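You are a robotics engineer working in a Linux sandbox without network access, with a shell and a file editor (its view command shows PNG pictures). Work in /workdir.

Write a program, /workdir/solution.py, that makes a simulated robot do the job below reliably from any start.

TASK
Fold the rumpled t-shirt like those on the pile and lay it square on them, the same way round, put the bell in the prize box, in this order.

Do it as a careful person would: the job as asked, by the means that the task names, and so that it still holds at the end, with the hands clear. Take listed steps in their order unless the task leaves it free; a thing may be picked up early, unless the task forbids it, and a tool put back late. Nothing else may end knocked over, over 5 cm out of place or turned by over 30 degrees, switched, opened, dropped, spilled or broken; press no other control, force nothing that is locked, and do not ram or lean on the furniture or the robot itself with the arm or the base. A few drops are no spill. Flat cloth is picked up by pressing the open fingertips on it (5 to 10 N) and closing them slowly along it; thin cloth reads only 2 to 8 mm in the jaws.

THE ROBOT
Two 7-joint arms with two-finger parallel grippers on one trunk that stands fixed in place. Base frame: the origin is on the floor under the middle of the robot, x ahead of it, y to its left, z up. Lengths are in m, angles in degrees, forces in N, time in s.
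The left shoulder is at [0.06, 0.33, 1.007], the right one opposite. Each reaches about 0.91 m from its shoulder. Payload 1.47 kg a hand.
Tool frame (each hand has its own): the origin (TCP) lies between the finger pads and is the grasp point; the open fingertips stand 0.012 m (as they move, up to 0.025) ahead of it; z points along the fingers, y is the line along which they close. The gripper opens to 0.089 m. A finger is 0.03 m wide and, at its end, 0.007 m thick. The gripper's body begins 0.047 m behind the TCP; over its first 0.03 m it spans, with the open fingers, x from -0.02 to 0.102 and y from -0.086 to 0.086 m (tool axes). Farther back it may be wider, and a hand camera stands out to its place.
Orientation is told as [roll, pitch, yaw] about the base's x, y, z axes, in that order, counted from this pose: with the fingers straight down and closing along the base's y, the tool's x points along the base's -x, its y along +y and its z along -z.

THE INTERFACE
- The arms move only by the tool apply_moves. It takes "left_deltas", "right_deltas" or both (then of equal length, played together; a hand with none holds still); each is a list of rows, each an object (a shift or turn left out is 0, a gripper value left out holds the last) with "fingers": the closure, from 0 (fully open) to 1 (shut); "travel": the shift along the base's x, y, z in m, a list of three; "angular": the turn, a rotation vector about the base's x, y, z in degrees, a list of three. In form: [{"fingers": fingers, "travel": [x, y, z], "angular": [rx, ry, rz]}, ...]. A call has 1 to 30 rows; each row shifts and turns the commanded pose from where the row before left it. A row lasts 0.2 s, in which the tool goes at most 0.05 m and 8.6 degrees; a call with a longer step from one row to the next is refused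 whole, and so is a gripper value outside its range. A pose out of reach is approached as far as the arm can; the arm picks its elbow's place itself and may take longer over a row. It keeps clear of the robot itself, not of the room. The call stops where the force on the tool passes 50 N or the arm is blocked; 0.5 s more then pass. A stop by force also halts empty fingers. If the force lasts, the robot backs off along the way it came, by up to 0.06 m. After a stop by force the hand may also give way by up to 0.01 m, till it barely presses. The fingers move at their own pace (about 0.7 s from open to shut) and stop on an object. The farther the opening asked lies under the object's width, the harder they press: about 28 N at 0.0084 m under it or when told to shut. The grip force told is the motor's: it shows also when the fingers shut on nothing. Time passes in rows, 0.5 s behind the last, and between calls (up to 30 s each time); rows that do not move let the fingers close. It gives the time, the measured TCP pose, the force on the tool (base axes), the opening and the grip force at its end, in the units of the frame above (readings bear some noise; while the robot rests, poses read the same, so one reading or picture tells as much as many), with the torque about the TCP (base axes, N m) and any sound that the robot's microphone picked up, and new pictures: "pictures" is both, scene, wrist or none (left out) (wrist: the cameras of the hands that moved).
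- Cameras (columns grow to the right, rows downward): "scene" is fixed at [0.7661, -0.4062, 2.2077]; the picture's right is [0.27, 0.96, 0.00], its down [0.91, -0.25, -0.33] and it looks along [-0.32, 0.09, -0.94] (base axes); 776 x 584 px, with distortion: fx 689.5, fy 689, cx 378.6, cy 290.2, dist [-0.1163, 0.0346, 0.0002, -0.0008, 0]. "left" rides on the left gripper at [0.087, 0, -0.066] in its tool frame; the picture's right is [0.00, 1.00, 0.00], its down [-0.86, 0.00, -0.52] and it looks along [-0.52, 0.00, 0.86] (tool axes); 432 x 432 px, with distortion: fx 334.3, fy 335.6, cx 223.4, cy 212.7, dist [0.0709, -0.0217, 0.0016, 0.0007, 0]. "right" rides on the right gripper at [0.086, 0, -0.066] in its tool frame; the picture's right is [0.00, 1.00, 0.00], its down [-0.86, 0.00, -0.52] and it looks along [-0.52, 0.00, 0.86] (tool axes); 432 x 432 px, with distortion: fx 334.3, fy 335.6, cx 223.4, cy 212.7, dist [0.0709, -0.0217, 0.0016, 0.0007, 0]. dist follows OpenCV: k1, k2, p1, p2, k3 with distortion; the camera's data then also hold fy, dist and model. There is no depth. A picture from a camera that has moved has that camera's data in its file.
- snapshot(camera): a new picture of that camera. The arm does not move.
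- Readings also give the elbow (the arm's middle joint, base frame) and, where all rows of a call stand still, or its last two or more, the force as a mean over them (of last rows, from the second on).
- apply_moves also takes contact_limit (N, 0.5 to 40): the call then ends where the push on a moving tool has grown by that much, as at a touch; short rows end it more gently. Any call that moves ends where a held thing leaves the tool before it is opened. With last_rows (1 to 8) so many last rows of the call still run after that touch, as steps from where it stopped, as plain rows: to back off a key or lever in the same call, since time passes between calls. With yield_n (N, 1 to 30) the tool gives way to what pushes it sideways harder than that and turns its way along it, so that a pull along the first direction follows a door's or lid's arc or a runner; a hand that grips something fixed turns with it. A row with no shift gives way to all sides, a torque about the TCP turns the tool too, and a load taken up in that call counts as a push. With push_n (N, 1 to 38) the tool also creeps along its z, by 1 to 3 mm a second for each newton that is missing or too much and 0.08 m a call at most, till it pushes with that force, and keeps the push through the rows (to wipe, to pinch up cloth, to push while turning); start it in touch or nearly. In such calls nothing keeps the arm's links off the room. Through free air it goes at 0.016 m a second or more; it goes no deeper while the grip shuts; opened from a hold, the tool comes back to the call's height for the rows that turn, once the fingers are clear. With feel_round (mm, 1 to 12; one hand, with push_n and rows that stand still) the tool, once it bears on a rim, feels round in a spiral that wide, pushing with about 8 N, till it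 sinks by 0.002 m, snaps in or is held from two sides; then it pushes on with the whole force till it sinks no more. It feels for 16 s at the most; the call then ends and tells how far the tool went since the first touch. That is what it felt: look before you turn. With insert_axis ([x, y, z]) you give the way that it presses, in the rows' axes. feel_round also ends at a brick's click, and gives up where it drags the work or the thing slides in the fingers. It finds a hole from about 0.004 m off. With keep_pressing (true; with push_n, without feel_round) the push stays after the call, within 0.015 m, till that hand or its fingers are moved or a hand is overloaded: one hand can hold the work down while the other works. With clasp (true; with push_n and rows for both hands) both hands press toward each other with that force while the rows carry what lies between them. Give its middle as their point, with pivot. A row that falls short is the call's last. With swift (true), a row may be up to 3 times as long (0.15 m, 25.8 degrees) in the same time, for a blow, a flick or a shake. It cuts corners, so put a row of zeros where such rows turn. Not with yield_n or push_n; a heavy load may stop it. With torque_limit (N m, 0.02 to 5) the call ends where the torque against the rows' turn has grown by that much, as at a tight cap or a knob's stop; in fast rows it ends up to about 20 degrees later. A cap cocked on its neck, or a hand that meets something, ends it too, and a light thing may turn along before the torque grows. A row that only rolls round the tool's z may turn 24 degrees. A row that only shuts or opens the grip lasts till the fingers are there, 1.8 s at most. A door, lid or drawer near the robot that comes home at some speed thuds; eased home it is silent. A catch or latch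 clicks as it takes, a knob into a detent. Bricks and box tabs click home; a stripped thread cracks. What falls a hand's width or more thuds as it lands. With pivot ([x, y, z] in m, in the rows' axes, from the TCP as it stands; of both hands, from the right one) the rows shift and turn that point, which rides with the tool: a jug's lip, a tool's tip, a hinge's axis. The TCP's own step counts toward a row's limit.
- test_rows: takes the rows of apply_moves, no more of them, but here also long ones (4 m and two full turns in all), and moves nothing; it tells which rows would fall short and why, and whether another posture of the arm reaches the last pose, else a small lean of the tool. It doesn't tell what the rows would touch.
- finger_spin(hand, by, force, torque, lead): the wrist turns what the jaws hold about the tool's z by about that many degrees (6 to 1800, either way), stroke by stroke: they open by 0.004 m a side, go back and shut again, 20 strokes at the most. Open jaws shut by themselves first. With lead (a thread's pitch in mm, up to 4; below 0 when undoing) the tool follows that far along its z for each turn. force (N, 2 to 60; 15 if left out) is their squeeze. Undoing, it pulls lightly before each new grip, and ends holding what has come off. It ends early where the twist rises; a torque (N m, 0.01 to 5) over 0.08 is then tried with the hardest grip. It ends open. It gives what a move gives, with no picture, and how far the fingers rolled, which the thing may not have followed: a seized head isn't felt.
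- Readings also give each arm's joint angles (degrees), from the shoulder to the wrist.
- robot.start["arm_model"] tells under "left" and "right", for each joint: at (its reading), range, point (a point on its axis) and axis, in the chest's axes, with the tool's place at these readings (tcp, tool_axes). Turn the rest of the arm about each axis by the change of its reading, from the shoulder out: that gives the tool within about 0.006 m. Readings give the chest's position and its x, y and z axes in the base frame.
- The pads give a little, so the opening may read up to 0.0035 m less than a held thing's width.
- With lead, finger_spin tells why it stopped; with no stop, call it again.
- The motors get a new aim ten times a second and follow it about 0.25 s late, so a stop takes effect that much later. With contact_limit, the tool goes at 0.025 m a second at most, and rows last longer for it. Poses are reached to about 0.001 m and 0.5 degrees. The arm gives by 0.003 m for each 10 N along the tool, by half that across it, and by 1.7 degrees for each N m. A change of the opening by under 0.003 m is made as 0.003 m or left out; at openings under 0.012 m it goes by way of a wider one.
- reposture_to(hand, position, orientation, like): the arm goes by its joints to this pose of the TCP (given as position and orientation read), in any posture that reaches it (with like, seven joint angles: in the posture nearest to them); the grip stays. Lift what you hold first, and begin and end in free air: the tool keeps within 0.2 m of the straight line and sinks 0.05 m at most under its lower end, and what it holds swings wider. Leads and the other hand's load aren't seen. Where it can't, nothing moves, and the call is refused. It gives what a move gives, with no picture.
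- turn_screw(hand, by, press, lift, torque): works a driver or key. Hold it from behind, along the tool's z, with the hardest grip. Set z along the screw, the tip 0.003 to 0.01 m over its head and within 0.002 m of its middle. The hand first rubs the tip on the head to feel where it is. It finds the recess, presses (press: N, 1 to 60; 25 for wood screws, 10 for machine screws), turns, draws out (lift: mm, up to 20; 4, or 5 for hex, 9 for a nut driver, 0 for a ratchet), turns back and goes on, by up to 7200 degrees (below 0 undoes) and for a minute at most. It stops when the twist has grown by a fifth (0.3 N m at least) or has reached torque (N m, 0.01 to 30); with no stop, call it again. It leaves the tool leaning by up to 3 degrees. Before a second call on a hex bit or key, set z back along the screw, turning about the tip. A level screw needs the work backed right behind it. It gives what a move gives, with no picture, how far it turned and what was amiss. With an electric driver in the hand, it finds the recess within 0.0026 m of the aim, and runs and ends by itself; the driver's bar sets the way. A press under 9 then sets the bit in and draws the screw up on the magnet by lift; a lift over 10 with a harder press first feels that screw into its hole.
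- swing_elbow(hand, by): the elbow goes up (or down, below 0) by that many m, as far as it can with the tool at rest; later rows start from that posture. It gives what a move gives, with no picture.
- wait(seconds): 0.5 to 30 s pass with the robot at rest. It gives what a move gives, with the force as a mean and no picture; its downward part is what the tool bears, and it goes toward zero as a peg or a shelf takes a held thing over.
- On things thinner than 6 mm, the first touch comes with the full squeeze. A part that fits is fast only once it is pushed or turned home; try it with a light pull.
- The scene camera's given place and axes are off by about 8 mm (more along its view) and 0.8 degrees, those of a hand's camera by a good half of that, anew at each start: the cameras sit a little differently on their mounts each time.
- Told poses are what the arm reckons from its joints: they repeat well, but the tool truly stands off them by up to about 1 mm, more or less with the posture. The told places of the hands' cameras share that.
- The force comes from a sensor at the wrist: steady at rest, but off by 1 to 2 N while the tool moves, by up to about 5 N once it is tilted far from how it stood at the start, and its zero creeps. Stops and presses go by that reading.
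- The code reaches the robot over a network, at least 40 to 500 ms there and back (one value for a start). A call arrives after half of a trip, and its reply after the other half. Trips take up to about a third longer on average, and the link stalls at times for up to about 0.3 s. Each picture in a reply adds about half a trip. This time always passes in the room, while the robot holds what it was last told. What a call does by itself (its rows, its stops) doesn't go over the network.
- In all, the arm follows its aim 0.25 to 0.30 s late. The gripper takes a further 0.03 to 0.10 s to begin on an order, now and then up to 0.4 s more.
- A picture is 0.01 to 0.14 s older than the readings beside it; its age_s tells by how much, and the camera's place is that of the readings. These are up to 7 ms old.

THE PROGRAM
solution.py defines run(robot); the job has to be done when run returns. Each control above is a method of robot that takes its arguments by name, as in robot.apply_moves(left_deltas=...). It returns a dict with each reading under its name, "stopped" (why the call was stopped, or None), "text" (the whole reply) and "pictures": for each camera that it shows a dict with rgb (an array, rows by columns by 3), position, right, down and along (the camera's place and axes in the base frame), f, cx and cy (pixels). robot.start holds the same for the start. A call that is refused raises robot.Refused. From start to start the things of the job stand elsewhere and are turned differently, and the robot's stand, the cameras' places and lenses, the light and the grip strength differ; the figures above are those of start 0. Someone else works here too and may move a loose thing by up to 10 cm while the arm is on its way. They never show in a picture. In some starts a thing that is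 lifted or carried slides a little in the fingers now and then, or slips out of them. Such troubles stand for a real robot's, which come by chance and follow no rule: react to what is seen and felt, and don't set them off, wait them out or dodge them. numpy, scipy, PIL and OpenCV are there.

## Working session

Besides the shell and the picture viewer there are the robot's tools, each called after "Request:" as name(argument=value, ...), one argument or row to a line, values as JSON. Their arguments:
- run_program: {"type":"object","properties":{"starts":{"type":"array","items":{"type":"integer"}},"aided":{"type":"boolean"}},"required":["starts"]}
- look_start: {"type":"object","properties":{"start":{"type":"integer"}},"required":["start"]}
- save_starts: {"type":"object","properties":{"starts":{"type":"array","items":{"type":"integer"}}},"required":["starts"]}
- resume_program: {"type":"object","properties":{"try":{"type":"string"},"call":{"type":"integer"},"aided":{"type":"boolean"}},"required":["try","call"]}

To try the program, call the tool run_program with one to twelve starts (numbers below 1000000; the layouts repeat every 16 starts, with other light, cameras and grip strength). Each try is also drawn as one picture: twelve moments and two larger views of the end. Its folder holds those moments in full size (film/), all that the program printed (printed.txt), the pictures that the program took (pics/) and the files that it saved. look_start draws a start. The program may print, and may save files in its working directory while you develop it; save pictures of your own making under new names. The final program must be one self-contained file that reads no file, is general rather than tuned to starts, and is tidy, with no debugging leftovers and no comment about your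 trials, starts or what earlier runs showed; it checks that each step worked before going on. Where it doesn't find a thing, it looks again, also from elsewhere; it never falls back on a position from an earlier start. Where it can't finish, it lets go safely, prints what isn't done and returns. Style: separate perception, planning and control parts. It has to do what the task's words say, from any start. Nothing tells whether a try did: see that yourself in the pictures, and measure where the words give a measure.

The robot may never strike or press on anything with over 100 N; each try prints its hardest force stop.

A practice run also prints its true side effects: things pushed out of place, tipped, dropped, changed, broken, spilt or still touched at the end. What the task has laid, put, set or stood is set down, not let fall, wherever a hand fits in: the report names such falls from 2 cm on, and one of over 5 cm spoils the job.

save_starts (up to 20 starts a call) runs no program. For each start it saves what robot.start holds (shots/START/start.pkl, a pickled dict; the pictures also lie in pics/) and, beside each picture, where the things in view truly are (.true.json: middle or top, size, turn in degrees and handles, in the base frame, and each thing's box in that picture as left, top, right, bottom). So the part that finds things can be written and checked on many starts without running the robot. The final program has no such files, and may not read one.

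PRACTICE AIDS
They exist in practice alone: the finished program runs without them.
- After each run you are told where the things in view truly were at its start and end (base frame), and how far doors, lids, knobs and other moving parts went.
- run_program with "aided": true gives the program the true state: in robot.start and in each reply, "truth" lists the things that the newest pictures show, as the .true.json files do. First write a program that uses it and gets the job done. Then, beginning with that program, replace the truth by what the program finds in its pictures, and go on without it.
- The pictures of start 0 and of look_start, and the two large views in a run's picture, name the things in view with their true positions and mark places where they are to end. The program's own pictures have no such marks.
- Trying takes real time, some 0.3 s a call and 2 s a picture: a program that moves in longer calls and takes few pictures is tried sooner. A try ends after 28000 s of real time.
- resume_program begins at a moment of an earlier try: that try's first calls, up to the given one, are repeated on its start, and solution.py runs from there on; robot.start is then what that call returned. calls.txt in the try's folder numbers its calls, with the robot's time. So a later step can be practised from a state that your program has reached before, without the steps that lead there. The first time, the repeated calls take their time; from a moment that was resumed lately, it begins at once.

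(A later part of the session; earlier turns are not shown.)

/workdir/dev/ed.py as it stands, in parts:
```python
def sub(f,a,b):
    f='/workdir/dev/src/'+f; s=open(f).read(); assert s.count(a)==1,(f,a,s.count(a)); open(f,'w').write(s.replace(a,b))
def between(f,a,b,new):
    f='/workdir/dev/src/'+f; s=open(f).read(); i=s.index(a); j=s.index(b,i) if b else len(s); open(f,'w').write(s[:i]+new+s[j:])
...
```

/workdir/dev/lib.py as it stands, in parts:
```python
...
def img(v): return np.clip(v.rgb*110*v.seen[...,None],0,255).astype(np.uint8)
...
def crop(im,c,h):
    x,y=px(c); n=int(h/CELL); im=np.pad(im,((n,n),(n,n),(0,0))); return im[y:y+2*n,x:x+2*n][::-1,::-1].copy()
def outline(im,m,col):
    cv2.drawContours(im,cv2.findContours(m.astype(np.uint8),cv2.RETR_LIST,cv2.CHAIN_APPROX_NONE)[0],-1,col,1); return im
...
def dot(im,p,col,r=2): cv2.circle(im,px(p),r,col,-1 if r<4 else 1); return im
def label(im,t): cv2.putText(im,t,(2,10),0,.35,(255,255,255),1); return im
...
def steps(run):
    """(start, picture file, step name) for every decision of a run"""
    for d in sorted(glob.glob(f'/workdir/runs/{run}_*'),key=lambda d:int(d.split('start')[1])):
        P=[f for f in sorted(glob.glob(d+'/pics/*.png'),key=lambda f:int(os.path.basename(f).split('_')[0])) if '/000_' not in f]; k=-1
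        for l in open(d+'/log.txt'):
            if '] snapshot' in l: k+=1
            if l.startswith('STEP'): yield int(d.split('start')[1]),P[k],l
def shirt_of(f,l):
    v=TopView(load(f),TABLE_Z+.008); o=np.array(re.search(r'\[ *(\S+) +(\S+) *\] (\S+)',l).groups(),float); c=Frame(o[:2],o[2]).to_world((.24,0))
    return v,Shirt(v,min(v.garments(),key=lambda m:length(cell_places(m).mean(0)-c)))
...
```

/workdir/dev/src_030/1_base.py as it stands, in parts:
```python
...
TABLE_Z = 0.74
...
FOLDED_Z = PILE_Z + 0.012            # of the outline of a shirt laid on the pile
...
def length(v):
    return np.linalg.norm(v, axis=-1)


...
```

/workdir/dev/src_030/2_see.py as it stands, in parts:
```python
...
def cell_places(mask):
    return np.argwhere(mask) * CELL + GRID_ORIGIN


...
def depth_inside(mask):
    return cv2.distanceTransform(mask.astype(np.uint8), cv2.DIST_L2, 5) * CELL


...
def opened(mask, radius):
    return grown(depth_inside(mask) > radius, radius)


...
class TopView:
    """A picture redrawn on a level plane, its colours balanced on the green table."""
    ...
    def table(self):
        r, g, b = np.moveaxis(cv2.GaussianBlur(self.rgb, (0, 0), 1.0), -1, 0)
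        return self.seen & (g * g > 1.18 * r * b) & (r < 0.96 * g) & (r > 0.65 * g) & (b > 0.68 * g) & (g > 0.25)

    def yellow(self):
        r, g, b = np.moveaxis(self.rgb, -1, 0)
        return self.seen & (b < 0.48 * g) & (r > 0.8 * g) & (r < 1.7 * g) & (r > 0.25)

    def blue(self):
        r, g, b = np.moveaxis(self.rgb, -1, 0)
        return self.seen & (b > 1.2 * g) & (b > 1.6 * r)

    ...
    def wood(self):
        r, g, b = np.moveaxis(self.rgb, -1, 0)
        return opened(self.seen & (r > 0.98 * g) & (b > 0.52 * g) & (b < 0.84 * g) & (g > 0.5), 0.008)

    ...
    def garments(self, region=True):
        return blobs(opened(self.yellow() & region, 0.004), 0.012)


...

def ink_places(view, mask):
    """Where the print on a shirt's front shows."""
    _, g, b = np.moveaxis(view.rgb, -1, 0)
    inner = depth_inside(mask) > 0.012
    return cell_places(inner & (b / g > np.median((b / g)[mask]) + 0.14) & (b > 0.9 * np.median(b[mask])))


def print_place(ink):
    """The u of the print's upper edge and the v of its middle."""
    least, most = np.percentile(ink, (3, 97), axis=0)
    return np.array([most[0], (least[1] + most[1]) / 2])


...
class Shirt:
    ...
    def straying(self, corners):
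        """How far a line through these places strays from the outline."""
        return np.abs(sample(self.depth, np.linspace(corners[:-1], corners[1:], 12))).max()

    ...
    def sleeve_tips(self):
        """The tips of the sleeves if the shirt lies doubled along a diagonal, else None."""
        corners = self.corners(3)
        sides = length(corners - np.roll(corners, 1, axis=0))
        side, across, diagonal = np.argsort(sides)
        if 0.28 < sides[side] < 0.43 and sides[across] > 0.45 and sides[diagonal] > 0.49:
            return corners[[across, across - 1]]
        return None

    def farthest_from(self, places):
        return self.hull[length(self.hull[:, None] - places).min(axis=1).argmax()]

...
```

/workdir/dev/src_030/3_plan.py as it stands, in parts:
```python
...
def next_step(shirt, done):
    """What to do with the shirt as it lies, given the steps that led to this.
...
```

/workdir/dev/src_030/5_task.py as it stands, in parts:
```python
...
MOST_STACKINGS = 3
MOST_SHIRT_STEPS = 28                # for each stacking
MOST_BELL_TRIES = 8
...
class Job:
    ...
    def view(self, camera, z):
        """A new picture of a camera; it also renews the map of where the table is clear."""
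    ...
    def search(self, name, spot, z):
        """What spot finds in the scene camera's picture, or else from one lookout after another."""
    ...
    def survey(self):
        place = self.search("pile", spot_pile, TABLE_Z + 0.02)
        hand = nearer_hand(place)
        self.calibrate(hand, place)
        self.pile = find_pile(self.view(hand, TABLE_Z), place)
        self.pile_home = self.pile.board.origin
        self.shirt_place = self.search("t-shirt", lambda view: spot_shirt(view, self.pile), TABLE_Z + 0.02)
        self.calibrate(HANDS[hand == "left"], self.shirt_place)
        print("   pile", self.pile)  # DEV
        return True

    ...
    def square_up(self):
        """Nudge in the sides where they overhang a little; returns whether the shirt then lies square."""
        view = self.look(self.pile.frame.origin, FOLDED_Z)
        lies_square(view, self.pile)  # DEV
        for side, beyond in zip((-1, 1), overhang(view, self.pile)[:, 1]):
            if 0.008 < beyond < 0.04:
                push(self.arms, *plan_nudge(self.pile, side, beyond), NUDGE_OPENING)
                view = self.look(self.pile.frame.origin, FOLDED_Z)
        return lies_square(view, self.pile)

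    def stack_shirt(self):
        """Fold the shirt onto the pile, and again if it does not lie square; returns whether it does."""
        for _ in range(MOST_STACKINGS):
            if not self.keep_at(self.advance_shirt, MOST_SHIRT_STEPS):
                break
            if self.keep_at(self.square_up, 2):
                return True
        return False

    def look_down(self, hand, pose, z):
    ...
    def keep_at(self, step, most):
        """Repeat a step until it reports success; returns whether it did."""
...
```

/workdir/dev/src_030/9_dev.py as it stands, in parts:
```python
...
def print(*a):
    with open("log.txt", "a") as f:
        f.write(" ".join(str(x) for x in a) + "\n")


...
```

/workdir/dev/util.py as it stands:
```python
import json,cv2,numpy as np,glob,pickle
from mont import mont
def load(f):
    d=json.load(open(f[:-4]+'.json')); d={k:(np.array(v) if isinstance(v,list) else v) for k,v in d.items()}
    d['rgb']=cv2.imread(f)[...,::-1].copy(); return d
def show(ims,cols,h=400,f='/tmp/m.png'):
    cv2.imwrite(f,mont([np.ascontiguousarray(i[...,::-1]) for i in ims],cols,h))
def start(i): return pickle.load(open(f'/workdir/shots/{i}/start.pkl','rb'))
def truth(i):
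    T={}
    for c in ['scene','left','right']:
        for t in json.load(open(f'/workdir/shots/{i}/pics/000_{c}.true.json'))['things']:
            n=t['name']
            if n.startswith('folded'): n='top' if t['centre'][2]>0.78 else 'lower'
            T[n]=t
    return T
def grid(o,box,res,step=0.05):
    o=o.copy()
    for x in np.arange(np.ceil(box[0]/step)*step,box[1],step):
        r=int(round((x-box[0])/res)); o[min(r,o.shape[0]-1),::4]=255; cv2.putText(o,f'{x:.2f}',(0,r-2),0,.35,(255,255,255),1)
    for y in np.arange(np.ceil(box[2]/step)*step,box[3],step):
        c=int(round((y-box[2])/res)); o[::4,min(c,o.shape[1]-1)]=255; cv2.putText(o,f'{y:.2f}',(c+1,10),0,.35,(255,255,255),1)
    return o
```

```bash
cd /workdir/dev; cat > t.py <<'E'
exec(open('/workdir/dev/ed.py').read())
sub(S,'''    def yellow(self):
        r, g, b = np.moveaxis(self.rgb, -1, 0)
        return self.seen & (b < 0.48 * g) & (r > 0.8 * g) & (r < 1.7 * g) & (r > 0.25)
''','''    def yellow(self):
        """The shirts' colour, which pales in a glare."""
        r, g, b = np.moveaxis(self.rgb, -1, 0)
        palest = np.interp(g, (1.2, 1.6), (0.48, 0.59))
        return self.seen & (b < palest * g) & (r > 0.8 * g) & (r < 1.7 * g) & (r > 0.25)
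''')
between(S,'def ink_places','def print_place','''def ink_places(view, mask):
    """Where the print on a shirt's front shows: it is both darker and bluer than the cloth round it."""
    r, g, b = np.moveaxis(view.rgb, -1, 0)
    cloth = cv2.medianBlur(cv2.convertScaleAbs(view.rgb, alpha=100), 35) / 100 + 1e-3
    cloth_r, cloth_g, cloth_b = np.moveaxis(cloth, -1, 0)
    inked = (b / g > cloth_b / cloth_g + 0.1) & (r < 0.97 * cloth_r) & (b > 0.9 * cloth_b)
    return cell_places(inked & (depth_inside(mask) > 0.012))


''')
sub(S,'''        """The tips of the sleeves if the shirt lies doubled along a diagonal, else None."""
        corners = self.corners(3)
        sides = length(corners - np.roll(corners, 1, axis=0))
        side, across, diagonal = np.argsort(sides)
        if 0.28 < sides[side] < 0.43 and sides[across] > 0.45 and sides[diagonal] > 0.49:
''','''        """The tips of the sleeves if the shirt lies doubled along a diagonal, else None.

        That fold is straight, whereas the shoulders bulge out between the sleeves.
        """
        corners = self.corners(3)
        sides = length(corners - np.roll(corners, 1, axis=0))
        side, *longer = np.argsort(sides)
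        diagonal, across = sorted(longer, key=lambda i: self.straying(corners[[i, i - 1]]))
        if 0.26 < sides[side] < 0.43 and sides[across] > 0.43 and sides[diagonal] > 0.48:
''')
E
cat ed.py; python3 t.py; grep -n "def ink_places" -A12 src/2_see.py
cat > cmp.py <<'E'
exec(open('/workdir/dev/lib.py').read())
O={'__name__':'__main__'}
for _f in sorted(glob.glob('/workdir/dev/src_030/[1-5]_*.py')): exec(open(_f).read(),O)
for run in sys.argv[1:]:
  last=None
  for n,f,l in steps(run):
    if n!=last: done=[]; last=n
    k=re.match(r'STEP (.*) match',l)[1]
    v,s=shirt_of(f,l); new=next_step(s,done)
    ov=O['TopView'](v.picture,v.z); om=min(ov.garments(),key=lambda m:length(cell_places(m).mean(0)-s.middle))
    msg=''
    if new!=k: msg+=f' {k} -> {new}'
    if k==new=='by the sleeves':
        t=O['Shirt'].sleeve_tips(s)
        if t is None or np.abs(t-s.sleeve_tips()).max()>.01: msg+=' other tips'
    if (om^s.mask).sum()>150: msg+=f' mask {(om^s.mask).sum()}'
    if msg: print(run,n,os.path.basename(f),msg,flush=True)
    done.append(k)
E
(python3 cmp.py 030 024 | grep -v strip > /tmp/c1 &  python3 cmp.py 026 025 | grep -v strip > /tmp/c2; wait); cat /tmp/c1 /tmp/c2
```

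```text
def sub(f,a,b):
    f='/workdir/dev/src/'+f; s=open(f).read(); assert s.count(a)==1,(f,a,s.count(a)); open(f,'w').write(s.replace(a,b))
def between(f,a,b,new):
    f='/workdir/dev/src/'+f; s=open(f).read(); i=s.index(a); j=s.index(b,i) if b else len(s); open(f,'w').write(s[:i]+new+s[j:])
B,S,P,C,T='1_base.py','2_see.py','3_plan.py','4_ctrl.py','5_task.py'
159:def ink_places(view, mask):
160-    """Where the print on a shirt's front shows: it is both darker and bluer than the cloth round it."""
161-    r, g, b = np.moveaxis(view.rgb, -1, 0)
162-    cloth = cv2.medianBlur(cv2.convertScaleAbs(view.rgb, alpha=100), 35) / 100 + 1e-3
163-    cloth_r, cloth_g, cloth_b = np.moveaxis(cloth, -1, 0)
164-    inked = (b / g > cloth_b / cloth_g + 0.1) & (r < 0.97 * cloth_r) & (b > 0.9 * cloth_b)
165-    return cell_places(inked & (depth_inside(mask) > 0.012))
166-
167-
168-def print_place(ink):
169-    """The u of the print's upper edge and the v of its middle."""
170-    least, most = np.percentile(ink, (3, 97), axis=0)
171-    return np.array([most[0], (least[1] + most[1]) / 2])
030 99 037_left.png  mask 979
030 99 062_left.png  mask 252
030 99 123_left.png  mask 317
030 99 137_left.png  mask 283
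030 99 154_right.png  by one end -> stack mask 479
030 99 168_left.png  mask 2096
030 99 210_left.png  mask 352
030 99 226_left.png  mask 427
030 99 238_left.png  mask 251
030 99 255_left.png  mask 206
030 99 291_right.png  mask 289
030 99 324_left.png  mask 227
030 99 339_left.png  mask 224
030 99 352_right.png  by one end -> stack mask 304
030 99 365_left.png  mask 701
030 99 380_left.png  mask 208
030 99 391_left.png  mask 923
030 99 406_left.png  mask 235
030 99 422_left.png  mask 158
030 99 438_left.png  mask 270
030 99 449_left.png  mask 654
030 99 464_left.png  by one end -> by the sleeves mask 225
030 103 058_left.png  other tips
030 103 127_left.png  by the hem -> by two ends
024 52 035_left.png  mask 168
024 52 075_left.png  mask 165
024 52 090_left.png  mask 266
024 52 104_left.png  mask 250
026 92 037_left.png  mask 253
026 95 113_left.png  mask 176
026 95 127_left.png  mask 158
025 66 125_left.png  by one end -> stack
025 68 274_left.png  by one end -> by the sleeves
025 70 245_right.png  by one end -> by the hem
025 71 217_left.png  other tips
025 73 197_left.png  other tips
025 78 037_left.png  mask 174
025 78 175_left.png  mask 186
025 78 198_left.png  other tips
025 78 276_left.png  mask 163
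```

```bash
cd /workdir/dev; cat > t.py <<'E'
exec(open('/workdir/dev/lib.py').read())
ims=[]
W={('030',99):'037 168 154 391 449 464',('030',103):'058 127',('025',68):'274',('025',70):'245',('025',71):'217',('025',73):'197',('025',78):'198',('026',92):'037'}
for run in('030','025','026'):
  for n,f,l in steps(run):
    b=os.path.basename(f)[:3]
    if b in W.get((run,n),''):
        v,s=shirt_of(f,l); im=outline(img(v),s.mask,(255,0,0))
        if s.sleeve_tips() is not None:
            for p in s.sleeve_tips(): dot(im,p,(0,0,255),5)
        ims.append(label(cv2.resize(crop(im,s.middle,.36),(260,260),interpolation=cv2.INTER_AREA),f'{n} {b} '+l[5:20]))
while len(ims)%7: ims.append(ims[0]*0)
cv2.imwrite('/tmp/m.png',np.vstack([np.hstack(ims[i:i+7]) for i in range(0,len(ims),7)])[...,::-1])
E
python3 t.py
```

```text
(no output)
```

View /tmp/m.png

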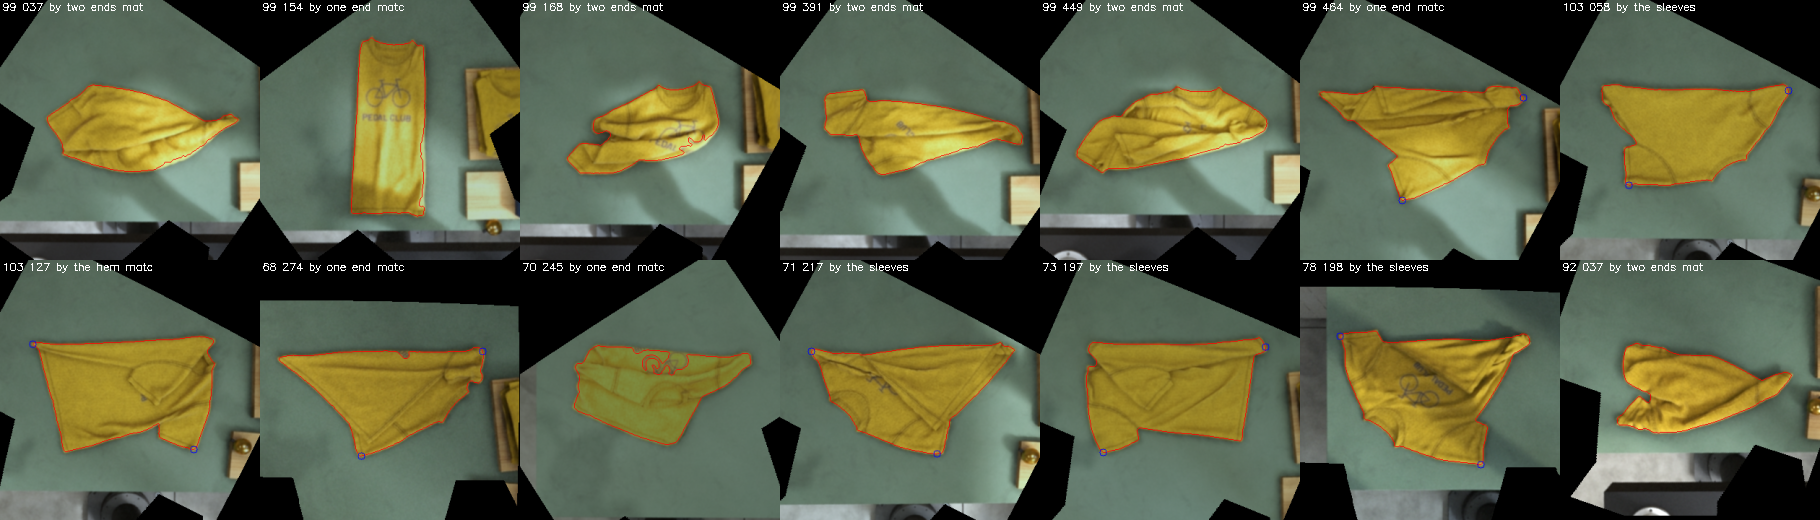

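```bash
cd /workdir/dev; cat > t.py <<'E'
exec(open('/workdir/dev/lib.py').read())
O={'__name__':'__main__'}
for _f in sorted(glob.glob('/workdir/dev/src_030/[1-5]_*.py')): exec(open(_f).read(),O)
import io,contextlib
for d in sorted(glob.glob('/workdir/runs/02[456]*')+glob.glob('/workdir/runs/030*')):
    P=[f for f in sorted(glob.glob(d+'/pics/*.png'),key=lambda f:int(os.path.basename(f).split('_')[0])) if '/000_' not in f]; k=-1; first=None; verd=None; lastp=None
    for l in open(d+'/log.txt'):
        if '] snapshot' in l: k+=1
        if l.startswith('   pile'):
            o=np.array(re.search(r'array\(\[ *(\S+?) *, +(\S+?) *\]',l).groups(),float); lastp=(P[k],o); first=first or lastp
        if l.startswith('VERDICT'): verd=(P[k],lastp)
    res=[]
    for G in (O,globals()):
        p=G['find_pile'](G['TopView'](load(first[0]),TABLE_Z),first[1]); s=''
        if verd:
            q=G['find_pile'](G['TopView'](load(verd[1][0]),TABLE_Z),verd[1][1]); b=io.StringIO()
            with contextlib.redirect_stdout(b): ok=G['lies_square'](G['TopView'](load(verd[0]),FOLDED_Z),replace(p,frame=q.frame))
            s=f'{ok} '+b.getvalue()[15:-1]
        res.append((np.r_[p.size,p.frame.origin,p.print_top]*1000,p.frame.angle,s))
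    dv=res[1][0]-res[0][0]
    if np.abs(dv).max()>2.5 or abs(res[0][1]-res[1][1])>.5 or res[0][2][:4]!=res[1][2][:4] or (verd and abs(int(res[0][2].split()[-1])-int(res[1][2].split()[-1]))>4): print(d[-12:],dv.round(),res[1][0][:2].round(),res[0][2],'|',res[1][2])
E
python3 t.py
cat > t.py <<'E'
exec(open('/workdir/dev/ed.py').read())
sub(T,'MOST_SHIRT_STEPS = 28                # for each stacking','MOST_SHIRT_STEPS = 80')
sub(T,'''        for _ in range(MOST_STACKINGS):
            if not self.keep_at(self.advance_shirt, MOST_SHIRT_STEPS):
                break
            if self.keep_at(self.square_up, 2):
                return True
        return False
''','''        stackings = 0
        for _ in range(MOST_SHIRT_STEPS):
            if stackings < MOST_STACKINGS and self.keep_at(self.advance_shirt, 1):
                stackings += 1
                if self.keep_at(self.square_up, 2):
                    return True
        return False
''')
E
python3 t.py; grep -B8 -A6 "fell short" ../runs/030_start99/log.txt | cut -c1-330; grep -B5 -A3 "keeps its" ../runs/030_start107/log.txt | cut -c1-300;  grep -B8 -A1 "holds no" ../runs/030_start98/log.txt | cut -c1-300
```

```text
   hold first side 1.39 {'left': [[0.34, 0.35, 0.74, -74.39, 0.0, 0.0], [0.27, 0.26, 1.1, 0.0, -0.0, 0.0], [0.27, -0.12, 0.75, 0.0, 0.0, 0.0]], 'right': [[0.46, -0.07, 0.74, -74.39, 0.0, 0.0], [0.72, 0.26, 1.1, 0.0, 39.3, 46.99], [0.72, -0.12, 0.75, 0.0, -0.0, -0.0]]}
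  [78] lift_and_lay>pinch>travel>move t=219 rt=5 | l [0.337,0.348,0.91] [-74,0,0] w=36.0 F=[-0.1,-0.1,-0.2] q=[-13,-38,8,155,6,63,-83] | r [0.457,-0.075,0.91] [-74,0,0] w=36.0 F=[0.0,0.0,-0.1] q=[-68,-18,96,119,21,61,91] 
  [79] carry_out>lift_and_lay>pinch>move t=221 rt=9 | l [0.338,0.346,0.751] [-74,0,0] w=36.0 F=[0.2,-0.3,0.1] q=[-14,-12,13,168,7,23,-82] | r [0.454,-0.071,0.752] [-74,0,0] w=36.0 F=[-0.5,0.1,0.1] q=[-91,-34,124,126,43,43,78] 
  [80] fold_first_side>carry_out>lift_and_lay>pinch t=224 rt=30 | l [0.339,0.347,0.743] [-74,0,0] w=2.9 F=[-0.2,-0.2,6.3] q=[-15,-9,13,168,6,21,-82] | r [0.456,-0.071,0.743] [-74,0,0] w=3.6 F=[0.4,0.7,6.9] q=[-92,-35,125,125,44,42,77] 
  [81] fold_first_side>carry_out>lift_and_lay>move t=226 rt=27 | l [0.303,0.35,0.881] [-60,0,0] w=2.9 F=[0.4,-0.7,-0.4] q=[-15,-45,10,164,8,61,-71] | r [0.526,-0.029,0.881] [-59,0,0] w=3.6 F=[-1.2,0.2,0.0] q=[-98,-33,120,100,32,65,72] 
  [82] fold_first_side>carry_out>lift_and_lay>move t=230 rt=53 | l [0.269,0.256,1.1] [0,0,0] w=2.9 F=[1.7,0.0,-0.4] q=[-34,-57,24,128,21,106,-14] | r [0.715,0.256,1.1] [0,39,47] w=3.2 F=[-1.9,0.3,-0.7] q=[-121,-56,139,45,50,31,39] 
  [83] fold_first_side>carry_out>lift_and_lay>move t=234 rt=44 | l [0.268,-0.063,0.791] [0,0,0] w=2.9 F=[1.4,0.2,-0.2] q=[-40,-53,96,128,62,64,20] | r [0.717,-0.074,0.78] [0,0,0] w=3.2 F=[-1.5,0.0,-0.4] q=[-143,-66,143,49,35,73,8] 
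      >> left hand out of reach, approached as far as the arm can: row 15 (row 15: the arm would meet the other arm; short by 0.015 m and 0.0 degrees)
Trying again: the left hand fell short of its aim.
  [84] stack_shirt>keep_at>let_go t=236 rt=9 | l [0.268,-0.063,0.791] [0,0,0] w=2.9 F=[1.5,0.0,-0.1] q=[-40,-53,96,128,62,64,20] | r [0.717,-0.074,0.78] [0,0,0] w=3.2 F=[-1.5,0.1,-0.3] q=[-143,-66,143,49,35,73,8] 
  [85] stack_shirt>keep_at>let_go t=238 rt=33 | l [0.268,-0.063,0.752] [0,0,0] w=2.9 F=[1.5,-0.3,1.0] q=[-44,-54,103,129,66,60,18] | r [0.716,-0.074,0.753] [0,0,0] w=3.2 F=[-1.5,0.1,0.4] q=[-142,-68,143,50,36,70,8] 
  [86] stack_shirt>keep_at>let_go>set_opening t=240 rt=20 | l [0.268,-0.063,0.752] [0,0,0] w=60.1 F=[0.3,-0.2,-0.2] q=[-44,-54,103,129,67,60,18] | r [0.717,-0.074,0.752] [0,0,0] w=59.5 F=[-0.4,0.2,-0.4] q=[-143,-68,143,50,36,71,8] 
  [87] park>withdraw>travel>move t=243 rt=28 | r [0.229,-0.695,1.076] [-65,4,1] w=59.5 F=[0.6,0.4,-0.3] q=[-161,47,126,111,-38,95,34] 
  [88] keep_at>let_go>park>withdraw>reposture t=247 rt=29 | r [0.229,-0.692,1.077] [-65,0,0] w=59.5 F=[-0.4,0.0,-0.2] q=[-60,-15,-4,110,-1,84,1] 
  [89] park>withdraw>travel>move t=250 rt=13 | l [0.228,0.693,1.076] [65,0,0] w=60.1 F=[0.2,-0.1,-0.2] q=[-106,-18,34,110,10,86,-10] 
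  [67] spread>carry_out>lift_and_lay>move t=175 rt=67 | l [0.547,0.467,0.753] [30,0,0] w=2.7 F=[-0.7,-0.5,-0.4] q=[-70,41,57,118,-47,48,46] | r [0.269,0.306,0.752] [30,0,0] w=3.2 F=[1.0,0.0,0.2] q=[52,58,33,69,-32,62,57] 
  [68] spread>carry_out>lift_and_lay>set_opening t=177 rt=23 | l [0.547,0.467,0.753] [30,0,0] w=28.1 F=[-0.2,0.0,0.2] q=[-69,41,57,117,-47,48,46] | r [0.269,0.306,0.752] [30,0,0] w=28.4 F=[0.3,-0.2,0.0] q=[52,58,33,69,-32,62,57] 
  [69] spread>carry_out>lift_and_lay>move t=179 rt=13 | l [0.525,0.502,0.769] [30,0,0] w=28.1 F=[0.1,0.1,-0.2] q=[-77,38,61,120,-45,49,41] | r [0.249,0.341,0.769] [30,0,0] w=28.4 F=[0.2,-0.1,-0.1] q=[59,63,32,55,-31,69,56] 
  [70] park>withdraw>travel>move t=180 rt=2 | l [0.23,0.692,1.077] [65,1,0] w=28.1 F=[-0.1,-0.1,-0.3] q=[-160,42,123,108,-34,96,31] 
  [71] reposture_to REFUSED it found no way there; nothing moved
The left arm keeps its posture: a move was refused (it found no way there; nothing moved).
  [72] park>withdraw>travel>move t=185 rt=5 | r [0.232,-0.693,1.076] [-65,2,2] w=28.4 F=[0.2,-0.1,0.1] q=[-54,-16,-10,112,-1,82,2] 
  [73] look_at_shirt>look>travel>move t=188 rt=4 | l [0.443,0.246,1.258] [-13,31,0] w=88.7 F=[-1.1,-0.6,-1.3] q=[-126,38,159,106,-24,81,19] 
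  [74] snapshot left
  [87] look_at_shirt>look>travel>move t=225 rt=3 | l [0.464,0.106,1.257] [-29,31,0] w=88.9 F=[-1.6,1.4,0.7] q=[-34,-32,38,97,32,80,-22] 
  [88] snapshot left
STEP second side match 0.947 (1,) True True [0.32  0.049] 11 [0.36  0.457 0.512]
  [89] park>withdraw>travel>move t=229 rt=4 | l [0.231,0.692,1.078] [65,0,0] w=88.9 F=[-0.2,0.2,0.1] q=[-76,-15,10,110,3,84,-2] 
   hold second side 0.1 {'left': [[0.76, 0.05, 0.74, 13.91, 14.0, 0.0], [0.74, 0.2, 0.9, 13.91, 14.0, -0.0], [0.77, 0.07, 0.75, 13.91, 14.0, -0.0]], 'right': [[0.37, -0.05, 0.74, 13.91, 0.0, 0.0], [0.32, 0.1, 0.9, 13.91, 0.0, 0.0], [0.35, -0.03, 0.75, 13.91, 0.0, 0.0]]}
  [90] lift_and_lay>pinch>travel>move t=233 rt=5 | l [0.75,0.05,0.911] [14,15,-1] w=36.4 F=[-0.8,0.8,1.1] q=[10,56,34,48,-38,72,51] | r [0.368,-0.049,0.91] [14,0,0] w=36.0 F=[0.4,0.1,0.0] q=[-1,-11,42,131,8,57,22] 
  [91] carry_out>lift_and_lay>pinch>move t=235 rt=11 | l [0.759,0.046,0.756] [14,14,0] w=36.4 F=[-0.6,1.0,1.2] q=[12,68,28,50,-40,59,55] | r [0.365,-0.049,0.752] [14,0,0] w=36.0 F=[0.5,-0.2,0.2] q=[2,14,39,140,-18,30,41] 
  [92] fold_second_side>carry_out>lift_and_lay>pinch t=238 rt=32 | l [0.758,0.063,0.745] [14,14,0] w=0.0 F=[-1.1,0.2,5.7] q=[10,66,27,56,-41,55,55] | r [0.363,-0.032,0.743] [14,0,0] w=3.8 F=[0.7,-2.1,6.8] q=[6,17,37,138,-21,30,46] 
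Trying again: the left hand holds no cloth.
  [93] stack_shirt>keep_at>let_go t=239 rt=11 | r [0.363,-0.032,0.743] [14,0,0] w=3.8 F=[0.8,-1.9,6.7] q=[6,17,37,138,-21,30,46] Traceback (most recent call last):
  File "/workdir/dev/t.py", line 14, in <module>
    p=G['find_pile'](G['TopView'](load(first[0]),TABLE_Z),first[1]); s=''
  File "<string>", line 198, in find_pile
  File "<string>", line 153, in garment_near
Trouble: no shirt is in view where one was expected
```

Request:
save_starts(
  starts=[5000,5001,5002,5003,5004,5005,5006,5007,5008,5009,5010,5011,5012,5013,5014,5015,5016,5017,5018,5019],
)

```text
shots/5000: start.pkl, pics/000_scene.true.json, pics/000_right.true.json, pics/000_left.true.json
shots/5001: start.pkl, pics/000_scene.true.json, pics/000_right.true.json, pics/000_left.true.json
shots/5002: start.pkl, pics/000_scene.true.json, pics/000_right.true.json, pics/000_left.true.json
shots/5003: start.pkl, pics/000_scene.true.json, pics/000_right.true.json, pics/000_left.true.json
shots/5004: start.pkl, pics/000_scene.true.json, pics/000_right.true.json, pics/000_left.true.json
shots/5005: start.pkl, pics/000_scene.true.json, pics/000_right.true.json, pics/000_left.true.json
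shots/5006: start.pkl, pics/000_scene.true.json, pics/000_right.true.json, pics/000_left.true.json
shots/5007: start.pkl, pics/000_scene.true.json, pics/000_right.true.json, pics/000_left.true.json
shots/5008: start.pkl, pics/000_scene.true.json, pics/000_right.true.json, pics/000_left.true.json
shots/5009: start.pkl, pics/000_scene.true.json, pics/000_right.true.json, pics/000_left.true.json
shots/5010: start.pkl, pics/000_scene.true.json, pics/000_right.true.json, pics/000_left.true.json
shots/5011: start.pkl, pics/000_scene.true.json, pics/000_right.true.json, pics/000_left.true.json
shots/5012: start.pkl, pics/000_scene.true.json, pics/000_right.true.json, pics/000_left.true.json
shots/5013: start.pkl, pics/000_scene.true.json, pics/000_right.true.json, pics/000_left.true.json
shots/5014: start.pkl, pics/000_scene.true.json, pics/000_right.true.json, pics/000_left.true.json
shots/5015: start.pkl, pics/000_scene.true.json, pics/000_right.true.json, pics/000_left.true.json
shots/5016: start.pkl, pics/000_scene.true.json, pics/000_right.true.json, pics/000_left.true.json
shots/5017: start.pkl, pics/000_scene.true.json, pics/000_right.true.json, pics/000_left.true.json
shots/5018: start.pkl, pics/000_scene.true.json, pics/000_right.true.json, pics/000_left.true.json
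shots/5019: start.pkl, pics/000_scene.true.json, pics/000_right.true.json, pics/000_left.true.json
```

```bash
cd /workdir/dev; cat > pilecmp.py <<'E'
exec(open('/workdir/dev/lib.py').read())
O={'__name__':'__main__'}
for _f in sorted(glob.glob('/workdir/dev/src_030/[1-5]_*.py')): exec(open(_f).read(),O)
import io,contextlib
n=0
for d in sorted(glob.glob('/workdir/runs/02[456]*')+glob.glob('/workdir/runs/030*')):
  try:
    P=[f for f in sorted(glob.glob(d+'/pics/*.png'),key=lambda f:int(os.path.basename(f).split('_')[0])) if '/000_' not in f]; k=-1; first=None; verd=None; lastp=None
    for l in open(d+'/log.txt'):
        if '] snapshot' in l: k+=1
        if l.startswith('   pile'):
            o=np.array(re.search(r'array\(\[ *(\S+?) *, +(\S+?) *\]',l).groups(),float); lastp=(P[k] if first else [p for p in P[:k+1] if 'right' in p][2+sum('right' in p for p in P[:[i for i,p in enumerate(P) if 'scene' in p][1]])-3],o); first=first or lastp
        if l.startswith('VERDICT'): verd=(P[k],lastp)
    res=[]
    for G in (O,globals()):
        p=G['find_pile'](G['TopView'](load(first[0]),TABLE_Z),first[1]); s=''
        if verd:
            q=G['find_pile'](G['TopView'](load(verd[1][0]),TABLE_Z),verd[1][1]); b=io.StringIO()
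            with contextlib.redirect_stdout(b): ok=G['lies_square'](G['TopView'](load(verd[0]),FOLDED_Z),replace(p,frame=q.frame))
            s=f'{ok} '+b.getvalue()[15:-1]
        res.append((np.r_[p.size,p.frame.origin,p.print_top]*1000,p.frame.angle,s))
    dv=res[1][0]-res[0][0]; n+=1
    if np.abs(dv).max()>2.5 or abs(res[0][1]-res[1][1])>.5 or res[0][2][:4]!=res[1][2][:4] or (verd and abs(int(res[0][2].split()[-1])-int(res[1][2].split()[-1]))>4): print(d[-12:],dv.round(),res[1][0][:2].round(),res[0][2],'|',res[1][2])
  except Exception as e: print(d,repr(e))
print(n)
E
python3 pilecmp.py &
cat > scn.py <<'E'
exec(open('/workdir/dev/lib.py').read())
ims=[]
for i in range(int(sys.argv[1]),int(sys.argv[1])+20):
    p=start(i)['pictures']; v=TopView(p['scene'],TABLE_Z+.02,False); im=img(v)
    outline(im,opened(v.table(),.006),(255,255,255))
    for g in v.garments(): outline(im,g,(255,0,0))
    outline(im,v.wood(),(0,0,0)); outline(im,opened(v.blue(),.003),(0,255,255))
    ims.append(label(cv2.resize(im[:480,60:1020][::-1,::-1],(460,230),interpolation=cv2.INTER_AREA),str(i)))
cv2.imwrite('/tmp/m.png',np.vstack([np.hstack(ims[i:i+4]) for i in range(0,len(ims),4)])[...,::-1])
E
python3 scn.py 5000; wait
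```

```text
/024_start48 [ 0.  0. -0. -0.  4.] [239. 217.] True [[4, 9], [7, -5]] out 5 ink 1358 6 | True [[4, 9], [7, -5]] out 5 ink 1027 5
/024_start49 [0. 0. 0. 0. 4.] [236. 210.] True [[3, 8], [9, 16]] out 6 ink 1332 5 | True [[3, 8], [9, 16]] out 6 ink 1119 5
/024_start52 [ 0.  0. -0.  0.  4.] [241. 216.] True [[6, -4], [13, 5]] out 6 ink 1406 15 | True [[6, -4], [13, 5]] out 6 ink 1202 13
/024_start54 [0. 0. 0. 0. 4.] [236. 210.] True [[5, 9], [9, 5]] out 6 ink 1286 11 | True [[6, 9], [9, 5]] out 6 ink 1122 10
/024_start55 [0. 0. 0. 0. 3.] [235. 211.] True [[4, 5], [8, -5]] out 6 ink 1279 7 | True [[4, 5], [8, -5]] out 6 ink 987 6
/024_start57 [0. 0. 0. 0. 4.] [236. 212.] True [[8, -6], [8, -2]] out 6 ink 1234 12 | True [[8, -6], [8, -2]] out 6 ink 1133 11
/024_start58 [0. 0. 0. 0. 4.] [239. 213.] True [[4, 3], [4, 8]] out 6 ink 1368 6 | True [[4, 3], [4, 8]] out 6 ink 1208 4
/024_start59 [ 0.  0.  0. -0.  4.] [238. 211.] True [[4, -6], [6, 0]] out 6 ink 1079 1 | True [[5, -6], [6, 0]] out 6 ink 806 0
/024_start61 [0. 0. 0. 0. 4.] [238. 211.] True [[4, 12], [3, 0]] out 6 ink 1294 2 | True [[5, 12], [3, 0]] out 6 ink 1054 2
/024_start62 [0. 0. 0. 0. 4.] [241. 215.] True [[9, 8], [10, 2]] out 8 ink 1324 11 | True [[9, 8], [10, 2]] out 8 ink 1101 11
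/024_start63 [0. 0. 0. 0. 4.] [236. 212.] True [[8, 6], [14, 2]] out 8 ink 1445 14 | True [[8, 6], [14, 2]] out 8 ink 1310 14
/025_start64 [ 0.  1. -0. -1.  4.] [235. 212.] True [[5, 14], [7, 10]] out 7 ink 1111 6 | True [[5, 13], [7, 10]] out 7 ink 986 4
/025_start66 [0. 0. 0. 0. 4.] [238. 214.]  | 
/025_start68 [0. 0. 0. 0. 3.] [239. 215.] True [[12, 0], [1, 10]] out 6 ink 1073 16 | True [[12, 0], [1, 10]] out 4 ink 862 15
/025_start70 [0. 0. 0. 0. 2.] [232. 206.] False [[0, 7], [8, 5]] out 26 ink 550 4 | True [[2, 7], [8, 5]] out 6 ink 569 2
/025_start73 [0. 0. 0. 0. 4.] [237. 213.] False [[4, 21], [7, 4]] out 7 ink 1420 4 | False [[4, 21], [7, 3]] out 7 ink 1213 4
/025_start74 [0. 0. 0. 0. 3.] [238. 214.] True [[2, 14], [6, 8]] out 8 ink 1455 5 | True [[2, 14], [6, 8]] out 8 ink 1198 6
/025_start75 [0. 0. 0. 0. 4.] [238. 211.] True [[7, 4], [4, 10]] out 6 ink 1359 4 | True [[7, 4], [4, 10]] out 6 ink 1143 3
/025_start77 [ 0.  0.  0. -0.  3.] [240. 213.] True [[3, 13], [4, 10]] out 6 ink 1293 4 | True [[3, 13], [4, 10]] out 6 ink 999 6
/025_start79 [ 0.  0. -0.  0.  4.] [234. 210.] True [[3, 11], [7, 3]] out 2 ink 951 4 | True [[3, 11], [7, 3]] out 2 ink 898 4
/026_start80 [ 0.  0. -0. -0.  4.] [237. 216.] True [[5, 8], [13, 5]] out 8 ink 1436 12 | True [[5, 8], [14, 5]] out 8 ink 1225 11
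/026_start81 [0. 0. 0. 0. 4.] [232. 206.] True [[5, 18], [3, 2]] out 2 ink 1252 1 | True [[5, 18], [3, 2]] out 2 ink 959 2
/026_start82 [ 2.  2. -1. -1.  5.] [240. 218.] True [[1, 17], [9, 5]] out 6 ink 1076 8 | True [[1, 16], [9, 4]] out 6 ink 1014 6
/026_start85 [0. 0. 0. 0. 4.] [239. 217.] True [[5, 18], [11, 6]] out 6 ink 1355 3 | True [[5, 19], [11, 6]] out 6 ink 1141 1
/026_start86 [0. 0. 0. 0. 4.] [240. 214.] True [[4, 1], [4, -5]] out 4 ink 1391 5 | True [[4, 1], [4, -5]] out 4 ink 1171 3
/026_start88 [0. 0. 0. 0. 4.] [233. 209.] True [[6, 5], [10, 3]] out 6 ink 1323 8 | True [[6, 5], [10, 3]] out 6 ink 1182 6
/026_start89 [0. 0. 0. 0. 3.] [232. 211.] True [[6, -1], [8, -2]] out 2 ink 1435 8 | True [[6, -1], [8, -2]] out 2 ink 1163 7
/026_start92 [0. 0. 0. 0. 4.] [233. 207.] True [[8, 6], [7, -1]] out 2 ink 1269 6 | True [[8, 8], [7, -1]] out 2 ink 1059 4
/026_start93 [0. 0. 0. 0. 4.] [240. 214.] True [[5, -5], [6, -6]] out 6 ink 1434 4 | True [[5, -5], [6, -6]] out 6 ink 1209 2
/026_start95 [0. 0. 0. 0. 3.] [242. 216.] True [[10, 7], [13, 4]] out 4 ink 1575 12 | True [[10, 7], [13, 4]] out 4 ink 1335 11
030_start100 [ 0.  1. -0.  0.  4.] [238. 215.] True [[10, 9], [2, 5]] out 5 ink 1205 6 | True [[10, 9], [2, 4]] out 5 ink 1111 4
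030_start101 [0. 0. 0. 0. 3.] [238. 213.] True [[6, 6], [6, 8]] out 5 ink 1299 9 | True [[8, 6], [6, 8]] out 5 ink 1104 8
030_start102 [0. 0. 0. 0. 3.] [238. 212.] True [[5, 4], [11, -3]] out 6 ink 1296 10 | True [[5, 6], [11, -3]] out 6 ink 1050 8
030_start103 [0. 0. 0. 0. 3.] [235. 211.] True [[7, 2], [4, 1]] out 2 ink 1334 4 | True [[7, 2], [4, 1]] out 2 ink 1049 3
030_start106 [0. 0. 0. 0. 4.] [238. 212.] True [[6, 3], [9, -5]] out 5 ink 1288 5 | True [[6, 3], [9, -5]] out 5 ink 1118 5
030_start107 [0. 0. 0. 0. 4.] [232. 207.] True [[2, 5], [7, 13]] out 7 ink 1208 5 | True [[2, 5], [7, 13]] out 7 ink 1002 3
030_start110 [0. 0. 0. 0. 4.] [237. 210.] True [[6, 7], [4, -3]] out 6 ink 1317 5 | True [[6, 7], [4, -3]] out 6 ink 1062 6
/030_start96 [ 0.  0. -0. -0.  4.] [239. 216.] True [[3, 7], [14, 2]] out 6 ink 1353 8 | True [[3, 7], [14, 2]] out 6 ink 1140 6
/030_start97 [0. 0. 0. 0. 3.] [236. 210.] True [[9, 7], [9, 5]] out 6 ink 1276 1 | True [[9, 7], [9, 5]] out 6 ink 1119 2
/030_start98 [0. 0. 0. 0. 4.] [238. 212.] True [[9, 0], [5, 8]] out 6 ink 1256 9 | True [[9, 0], [5, 8]] out 6 ink 1031 8
/030_start99 [0. 0. 0. 0. 4.] [238. 213.]  | 
48
```

View /tmp/m.png

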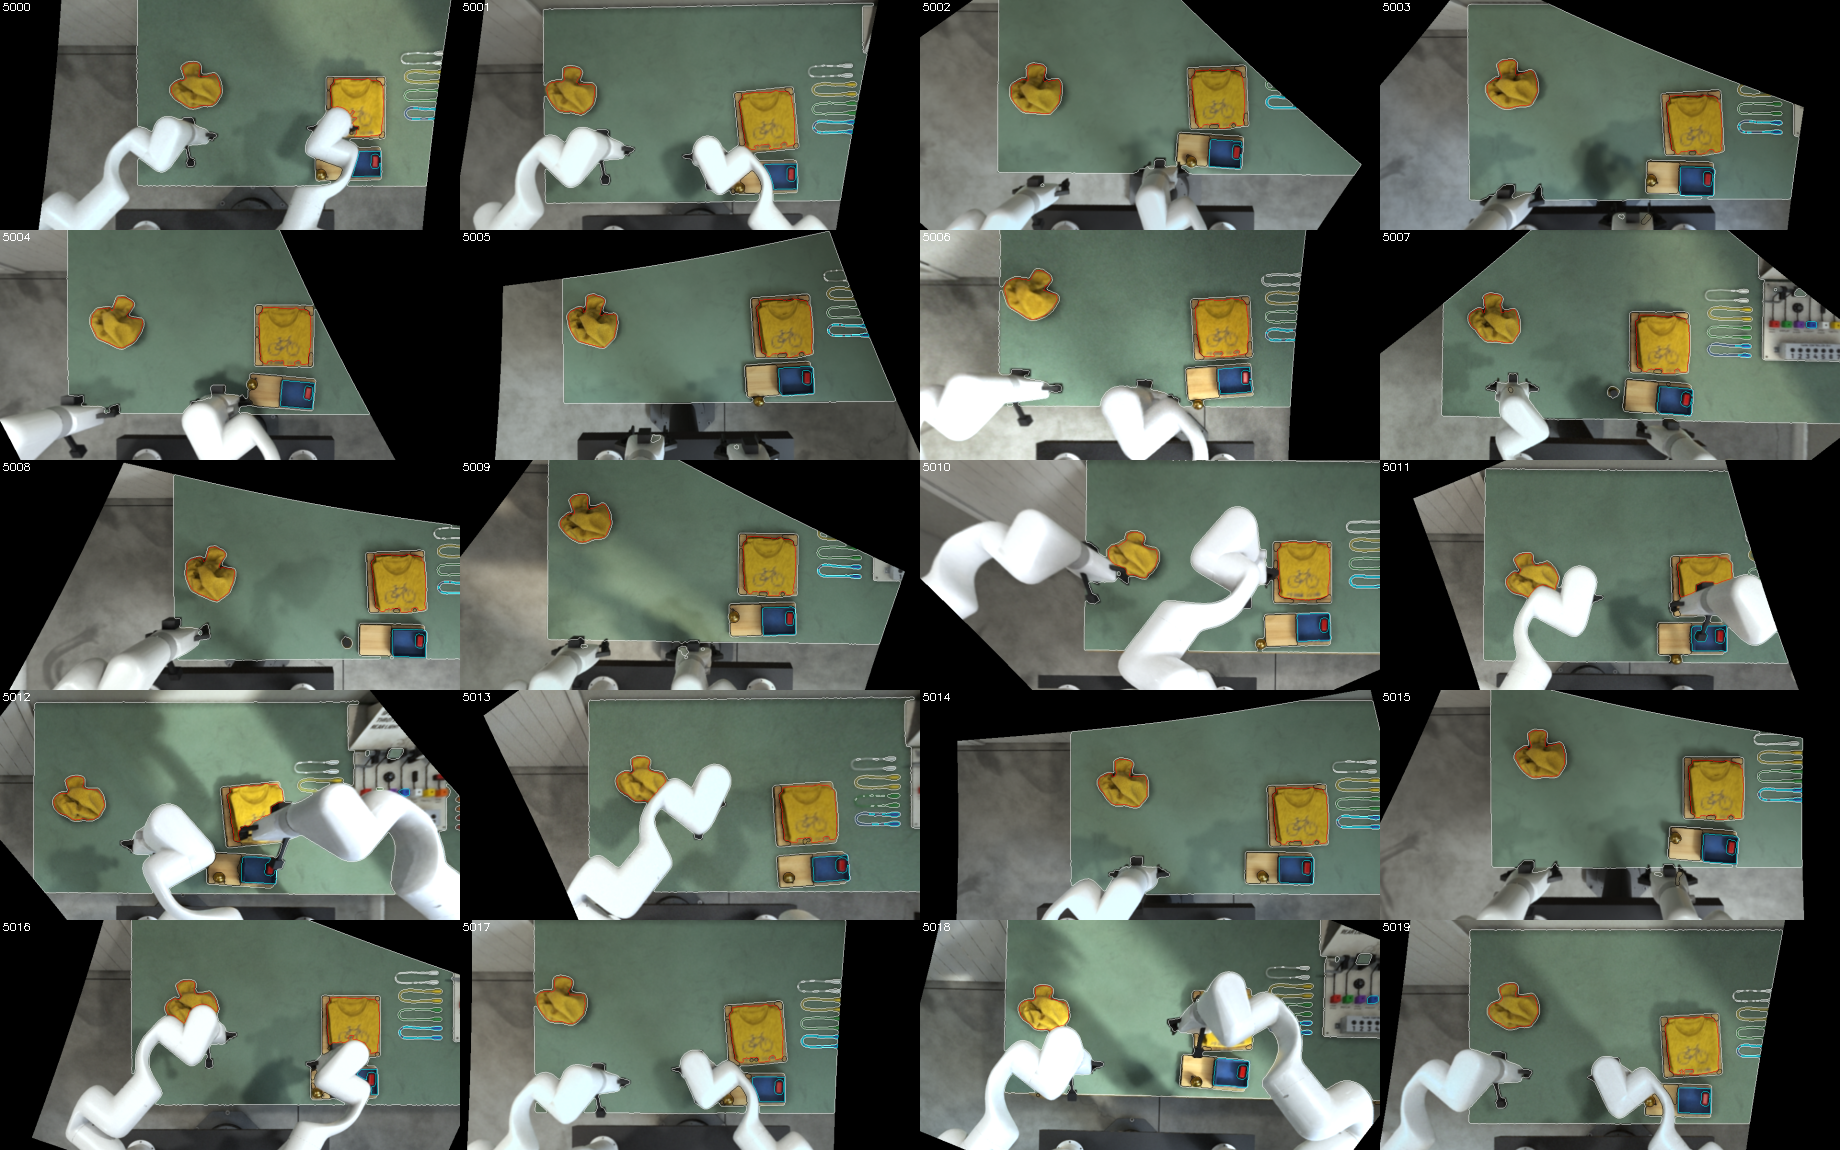

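Request:
save_starts(
  starts=[5020,5021,5022,5023,5024,5025,5026,5027,5028,5029,5030,5031,5032,5033,5034,5035,5036,5037,5038,5039],
)

```text
shots/5020: start.pkl, pics/000_scene.true.json, pics/000_right.true.json, pics/000_left.true.json
shots/5021: start.pkl, pics/000_scene.true.json, pics/000_right.true.json, pics/000_left.true.json
shots/5022: start.pkl, pics/000_scene.true.json, pics/000_right.true.json, pics/000_left.true.json
shots/5023: start.pkl, pics/000_scene.true.json, pics/000_right.true.json, pics/000_left.true.json
shots/5024: start.pkl, pics/000_scene.true.json, pics/000_right.true.json, pics/000_left.true.json
shots/5025: start.pkl, pics/000_scene.true.json, pics/000_right.true.json, pics/000_left.true.json
shots/5026: start.pkl, pics/000_scene.true.json, pics/000_right.true.json, pics/000_left.true.json
shots/5027: start.pkl, pics/000_scene.true.json, pics/000_right.true.json, pics/000_left.true.json
shots/5028: start.pkl, pics/000_scene.true.json, pics/000_right.true.json, pics/000_left.true.json
shots/5029: start.pkl, pics/000_scene.true.json, pics/000_right.true.json, pics/000_left.true.json
shots/5030: start.pkl, pics/000_scene.true.json, pics/000_right.true.json, pics/000_left.true.json
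shots/5031: start.pkl, pics/000_scene.true.json, pics/000_right.true.json, pics/000_left.true.json
shots/5032: start.pkl, pics/000_scene.true.json, pics/000_right.true.json, pics/000_left.true.json
shots/5033: start.pkl, pics/000_scene.true.json, pics/000_right.true.json, pics/000_left.true.json
shots/5034: start.pkl, pics/000_scene.true.json, pics/000_right.true.json, pics/000_left.true.json
shots/5035: start.pkl, pics/000_scene.true.json, pics/000_right.true.json, pics/000_left.true.json
shots/5036: start.pkl, pics/000_scene.true.json, pics/000_right.true.json, pics/000_left.true.json
shots/5037: start.pkl, pics/000_scene.true.json, pics/000_right.true.json, pics/000_left.true.json
shots/5038: start.pkl, pics/000_scene.true.json, pics/000_right.true.json, pics/000_left.true.json
shots/5039: start.pkl, pics/000_scene.true.json, pics/000_right.true.json, pics/000_left.true.json
```

Request:
save_starts(
  starts=[5040,5041,5042,5043,5044,5045,5046,5047,5048,5049,5050,5051,5052,5053,5054,5055,5056,5057,5058,5059],
)

```text
shots/5040: start.pkl, pics/000_scene.true.json, pics/000_right.true.json, pics/000_left.true.json
shots/5041: start.pkl, pics/000_scene.true.json, pics/000_right.true.json, pics/000_left.true.json
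shots/5042: start.pkl, pics/000_scene.true.json, pics/000_right.true.json, pics/000_left.true.json
shots/5043: start.pkl, pics/000_scene.true.json, pics/000_right.true.json, pics/000_left.true.json
shots/5044: start.pkl, pics/000_scene.true.json, pics/000_right.true.json, pics/000_left.true.json
shots/5045: start.pkl, pics/000_scene.true.json, pics/000_right.true.json, pics/000_left.true.json
shots/5046: start.pkl, pics/000_scene.true.json, pics/000_right.true.json, pics/000_left.true.json
shots/5047: start.pkl, pics/000_scene.true.json, pics/000_right.true.json, pics/000_left.true.json
shots/5048: start.pkl, pics/000_scene.true.json, pics/000_right.true.json, pics/000_left.true.json
shots/5049: start.pkl, pics/000_scene.true.json, pics/000_right.true.json, pics/000_left.true.json
shots/5050: start.pkl, pics/000_scene.true.json, pics/000_right.true.json, pics/000_left.true.json
shots/5051: start.pkl, pics/000_scene.true.json, pics/000_right.true.json, pics/000_left.true.json
shots/5052: start.pkl, pics/000_scene.true.json, pics/000_right.true.json, pics/000_left.true.json
shots/5053: start.pkl, pics/000_scene.true.json, pics/000_right.true.json, pics/000_left.true.json
shots/5054: start.pkl, pics/000_scene.true.json, pics/000_right.true.json, pics/000_left.true.json
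shots/5055: start.pkl, pics/000_scene.true.json, pics/000_right.true.json, pics/000_left.true.json
shots/5056: start.pkl, pics/000_scene.true.json, pics/000_right.true.json, pics/000_left.true.json
shots/5057: start.pkl, pics/000_scene.true.json, pics/000_right.true.json, pics/000_left.true.json
shots/5058: start.pkl, pics/000_scene.true.json, pics/000_right.true.json, pics/000_left.true.json
shots/5059: start.pkl, pics/000_scene.true.json, pics/000_right.true.json, pics/000_left.true.json
```

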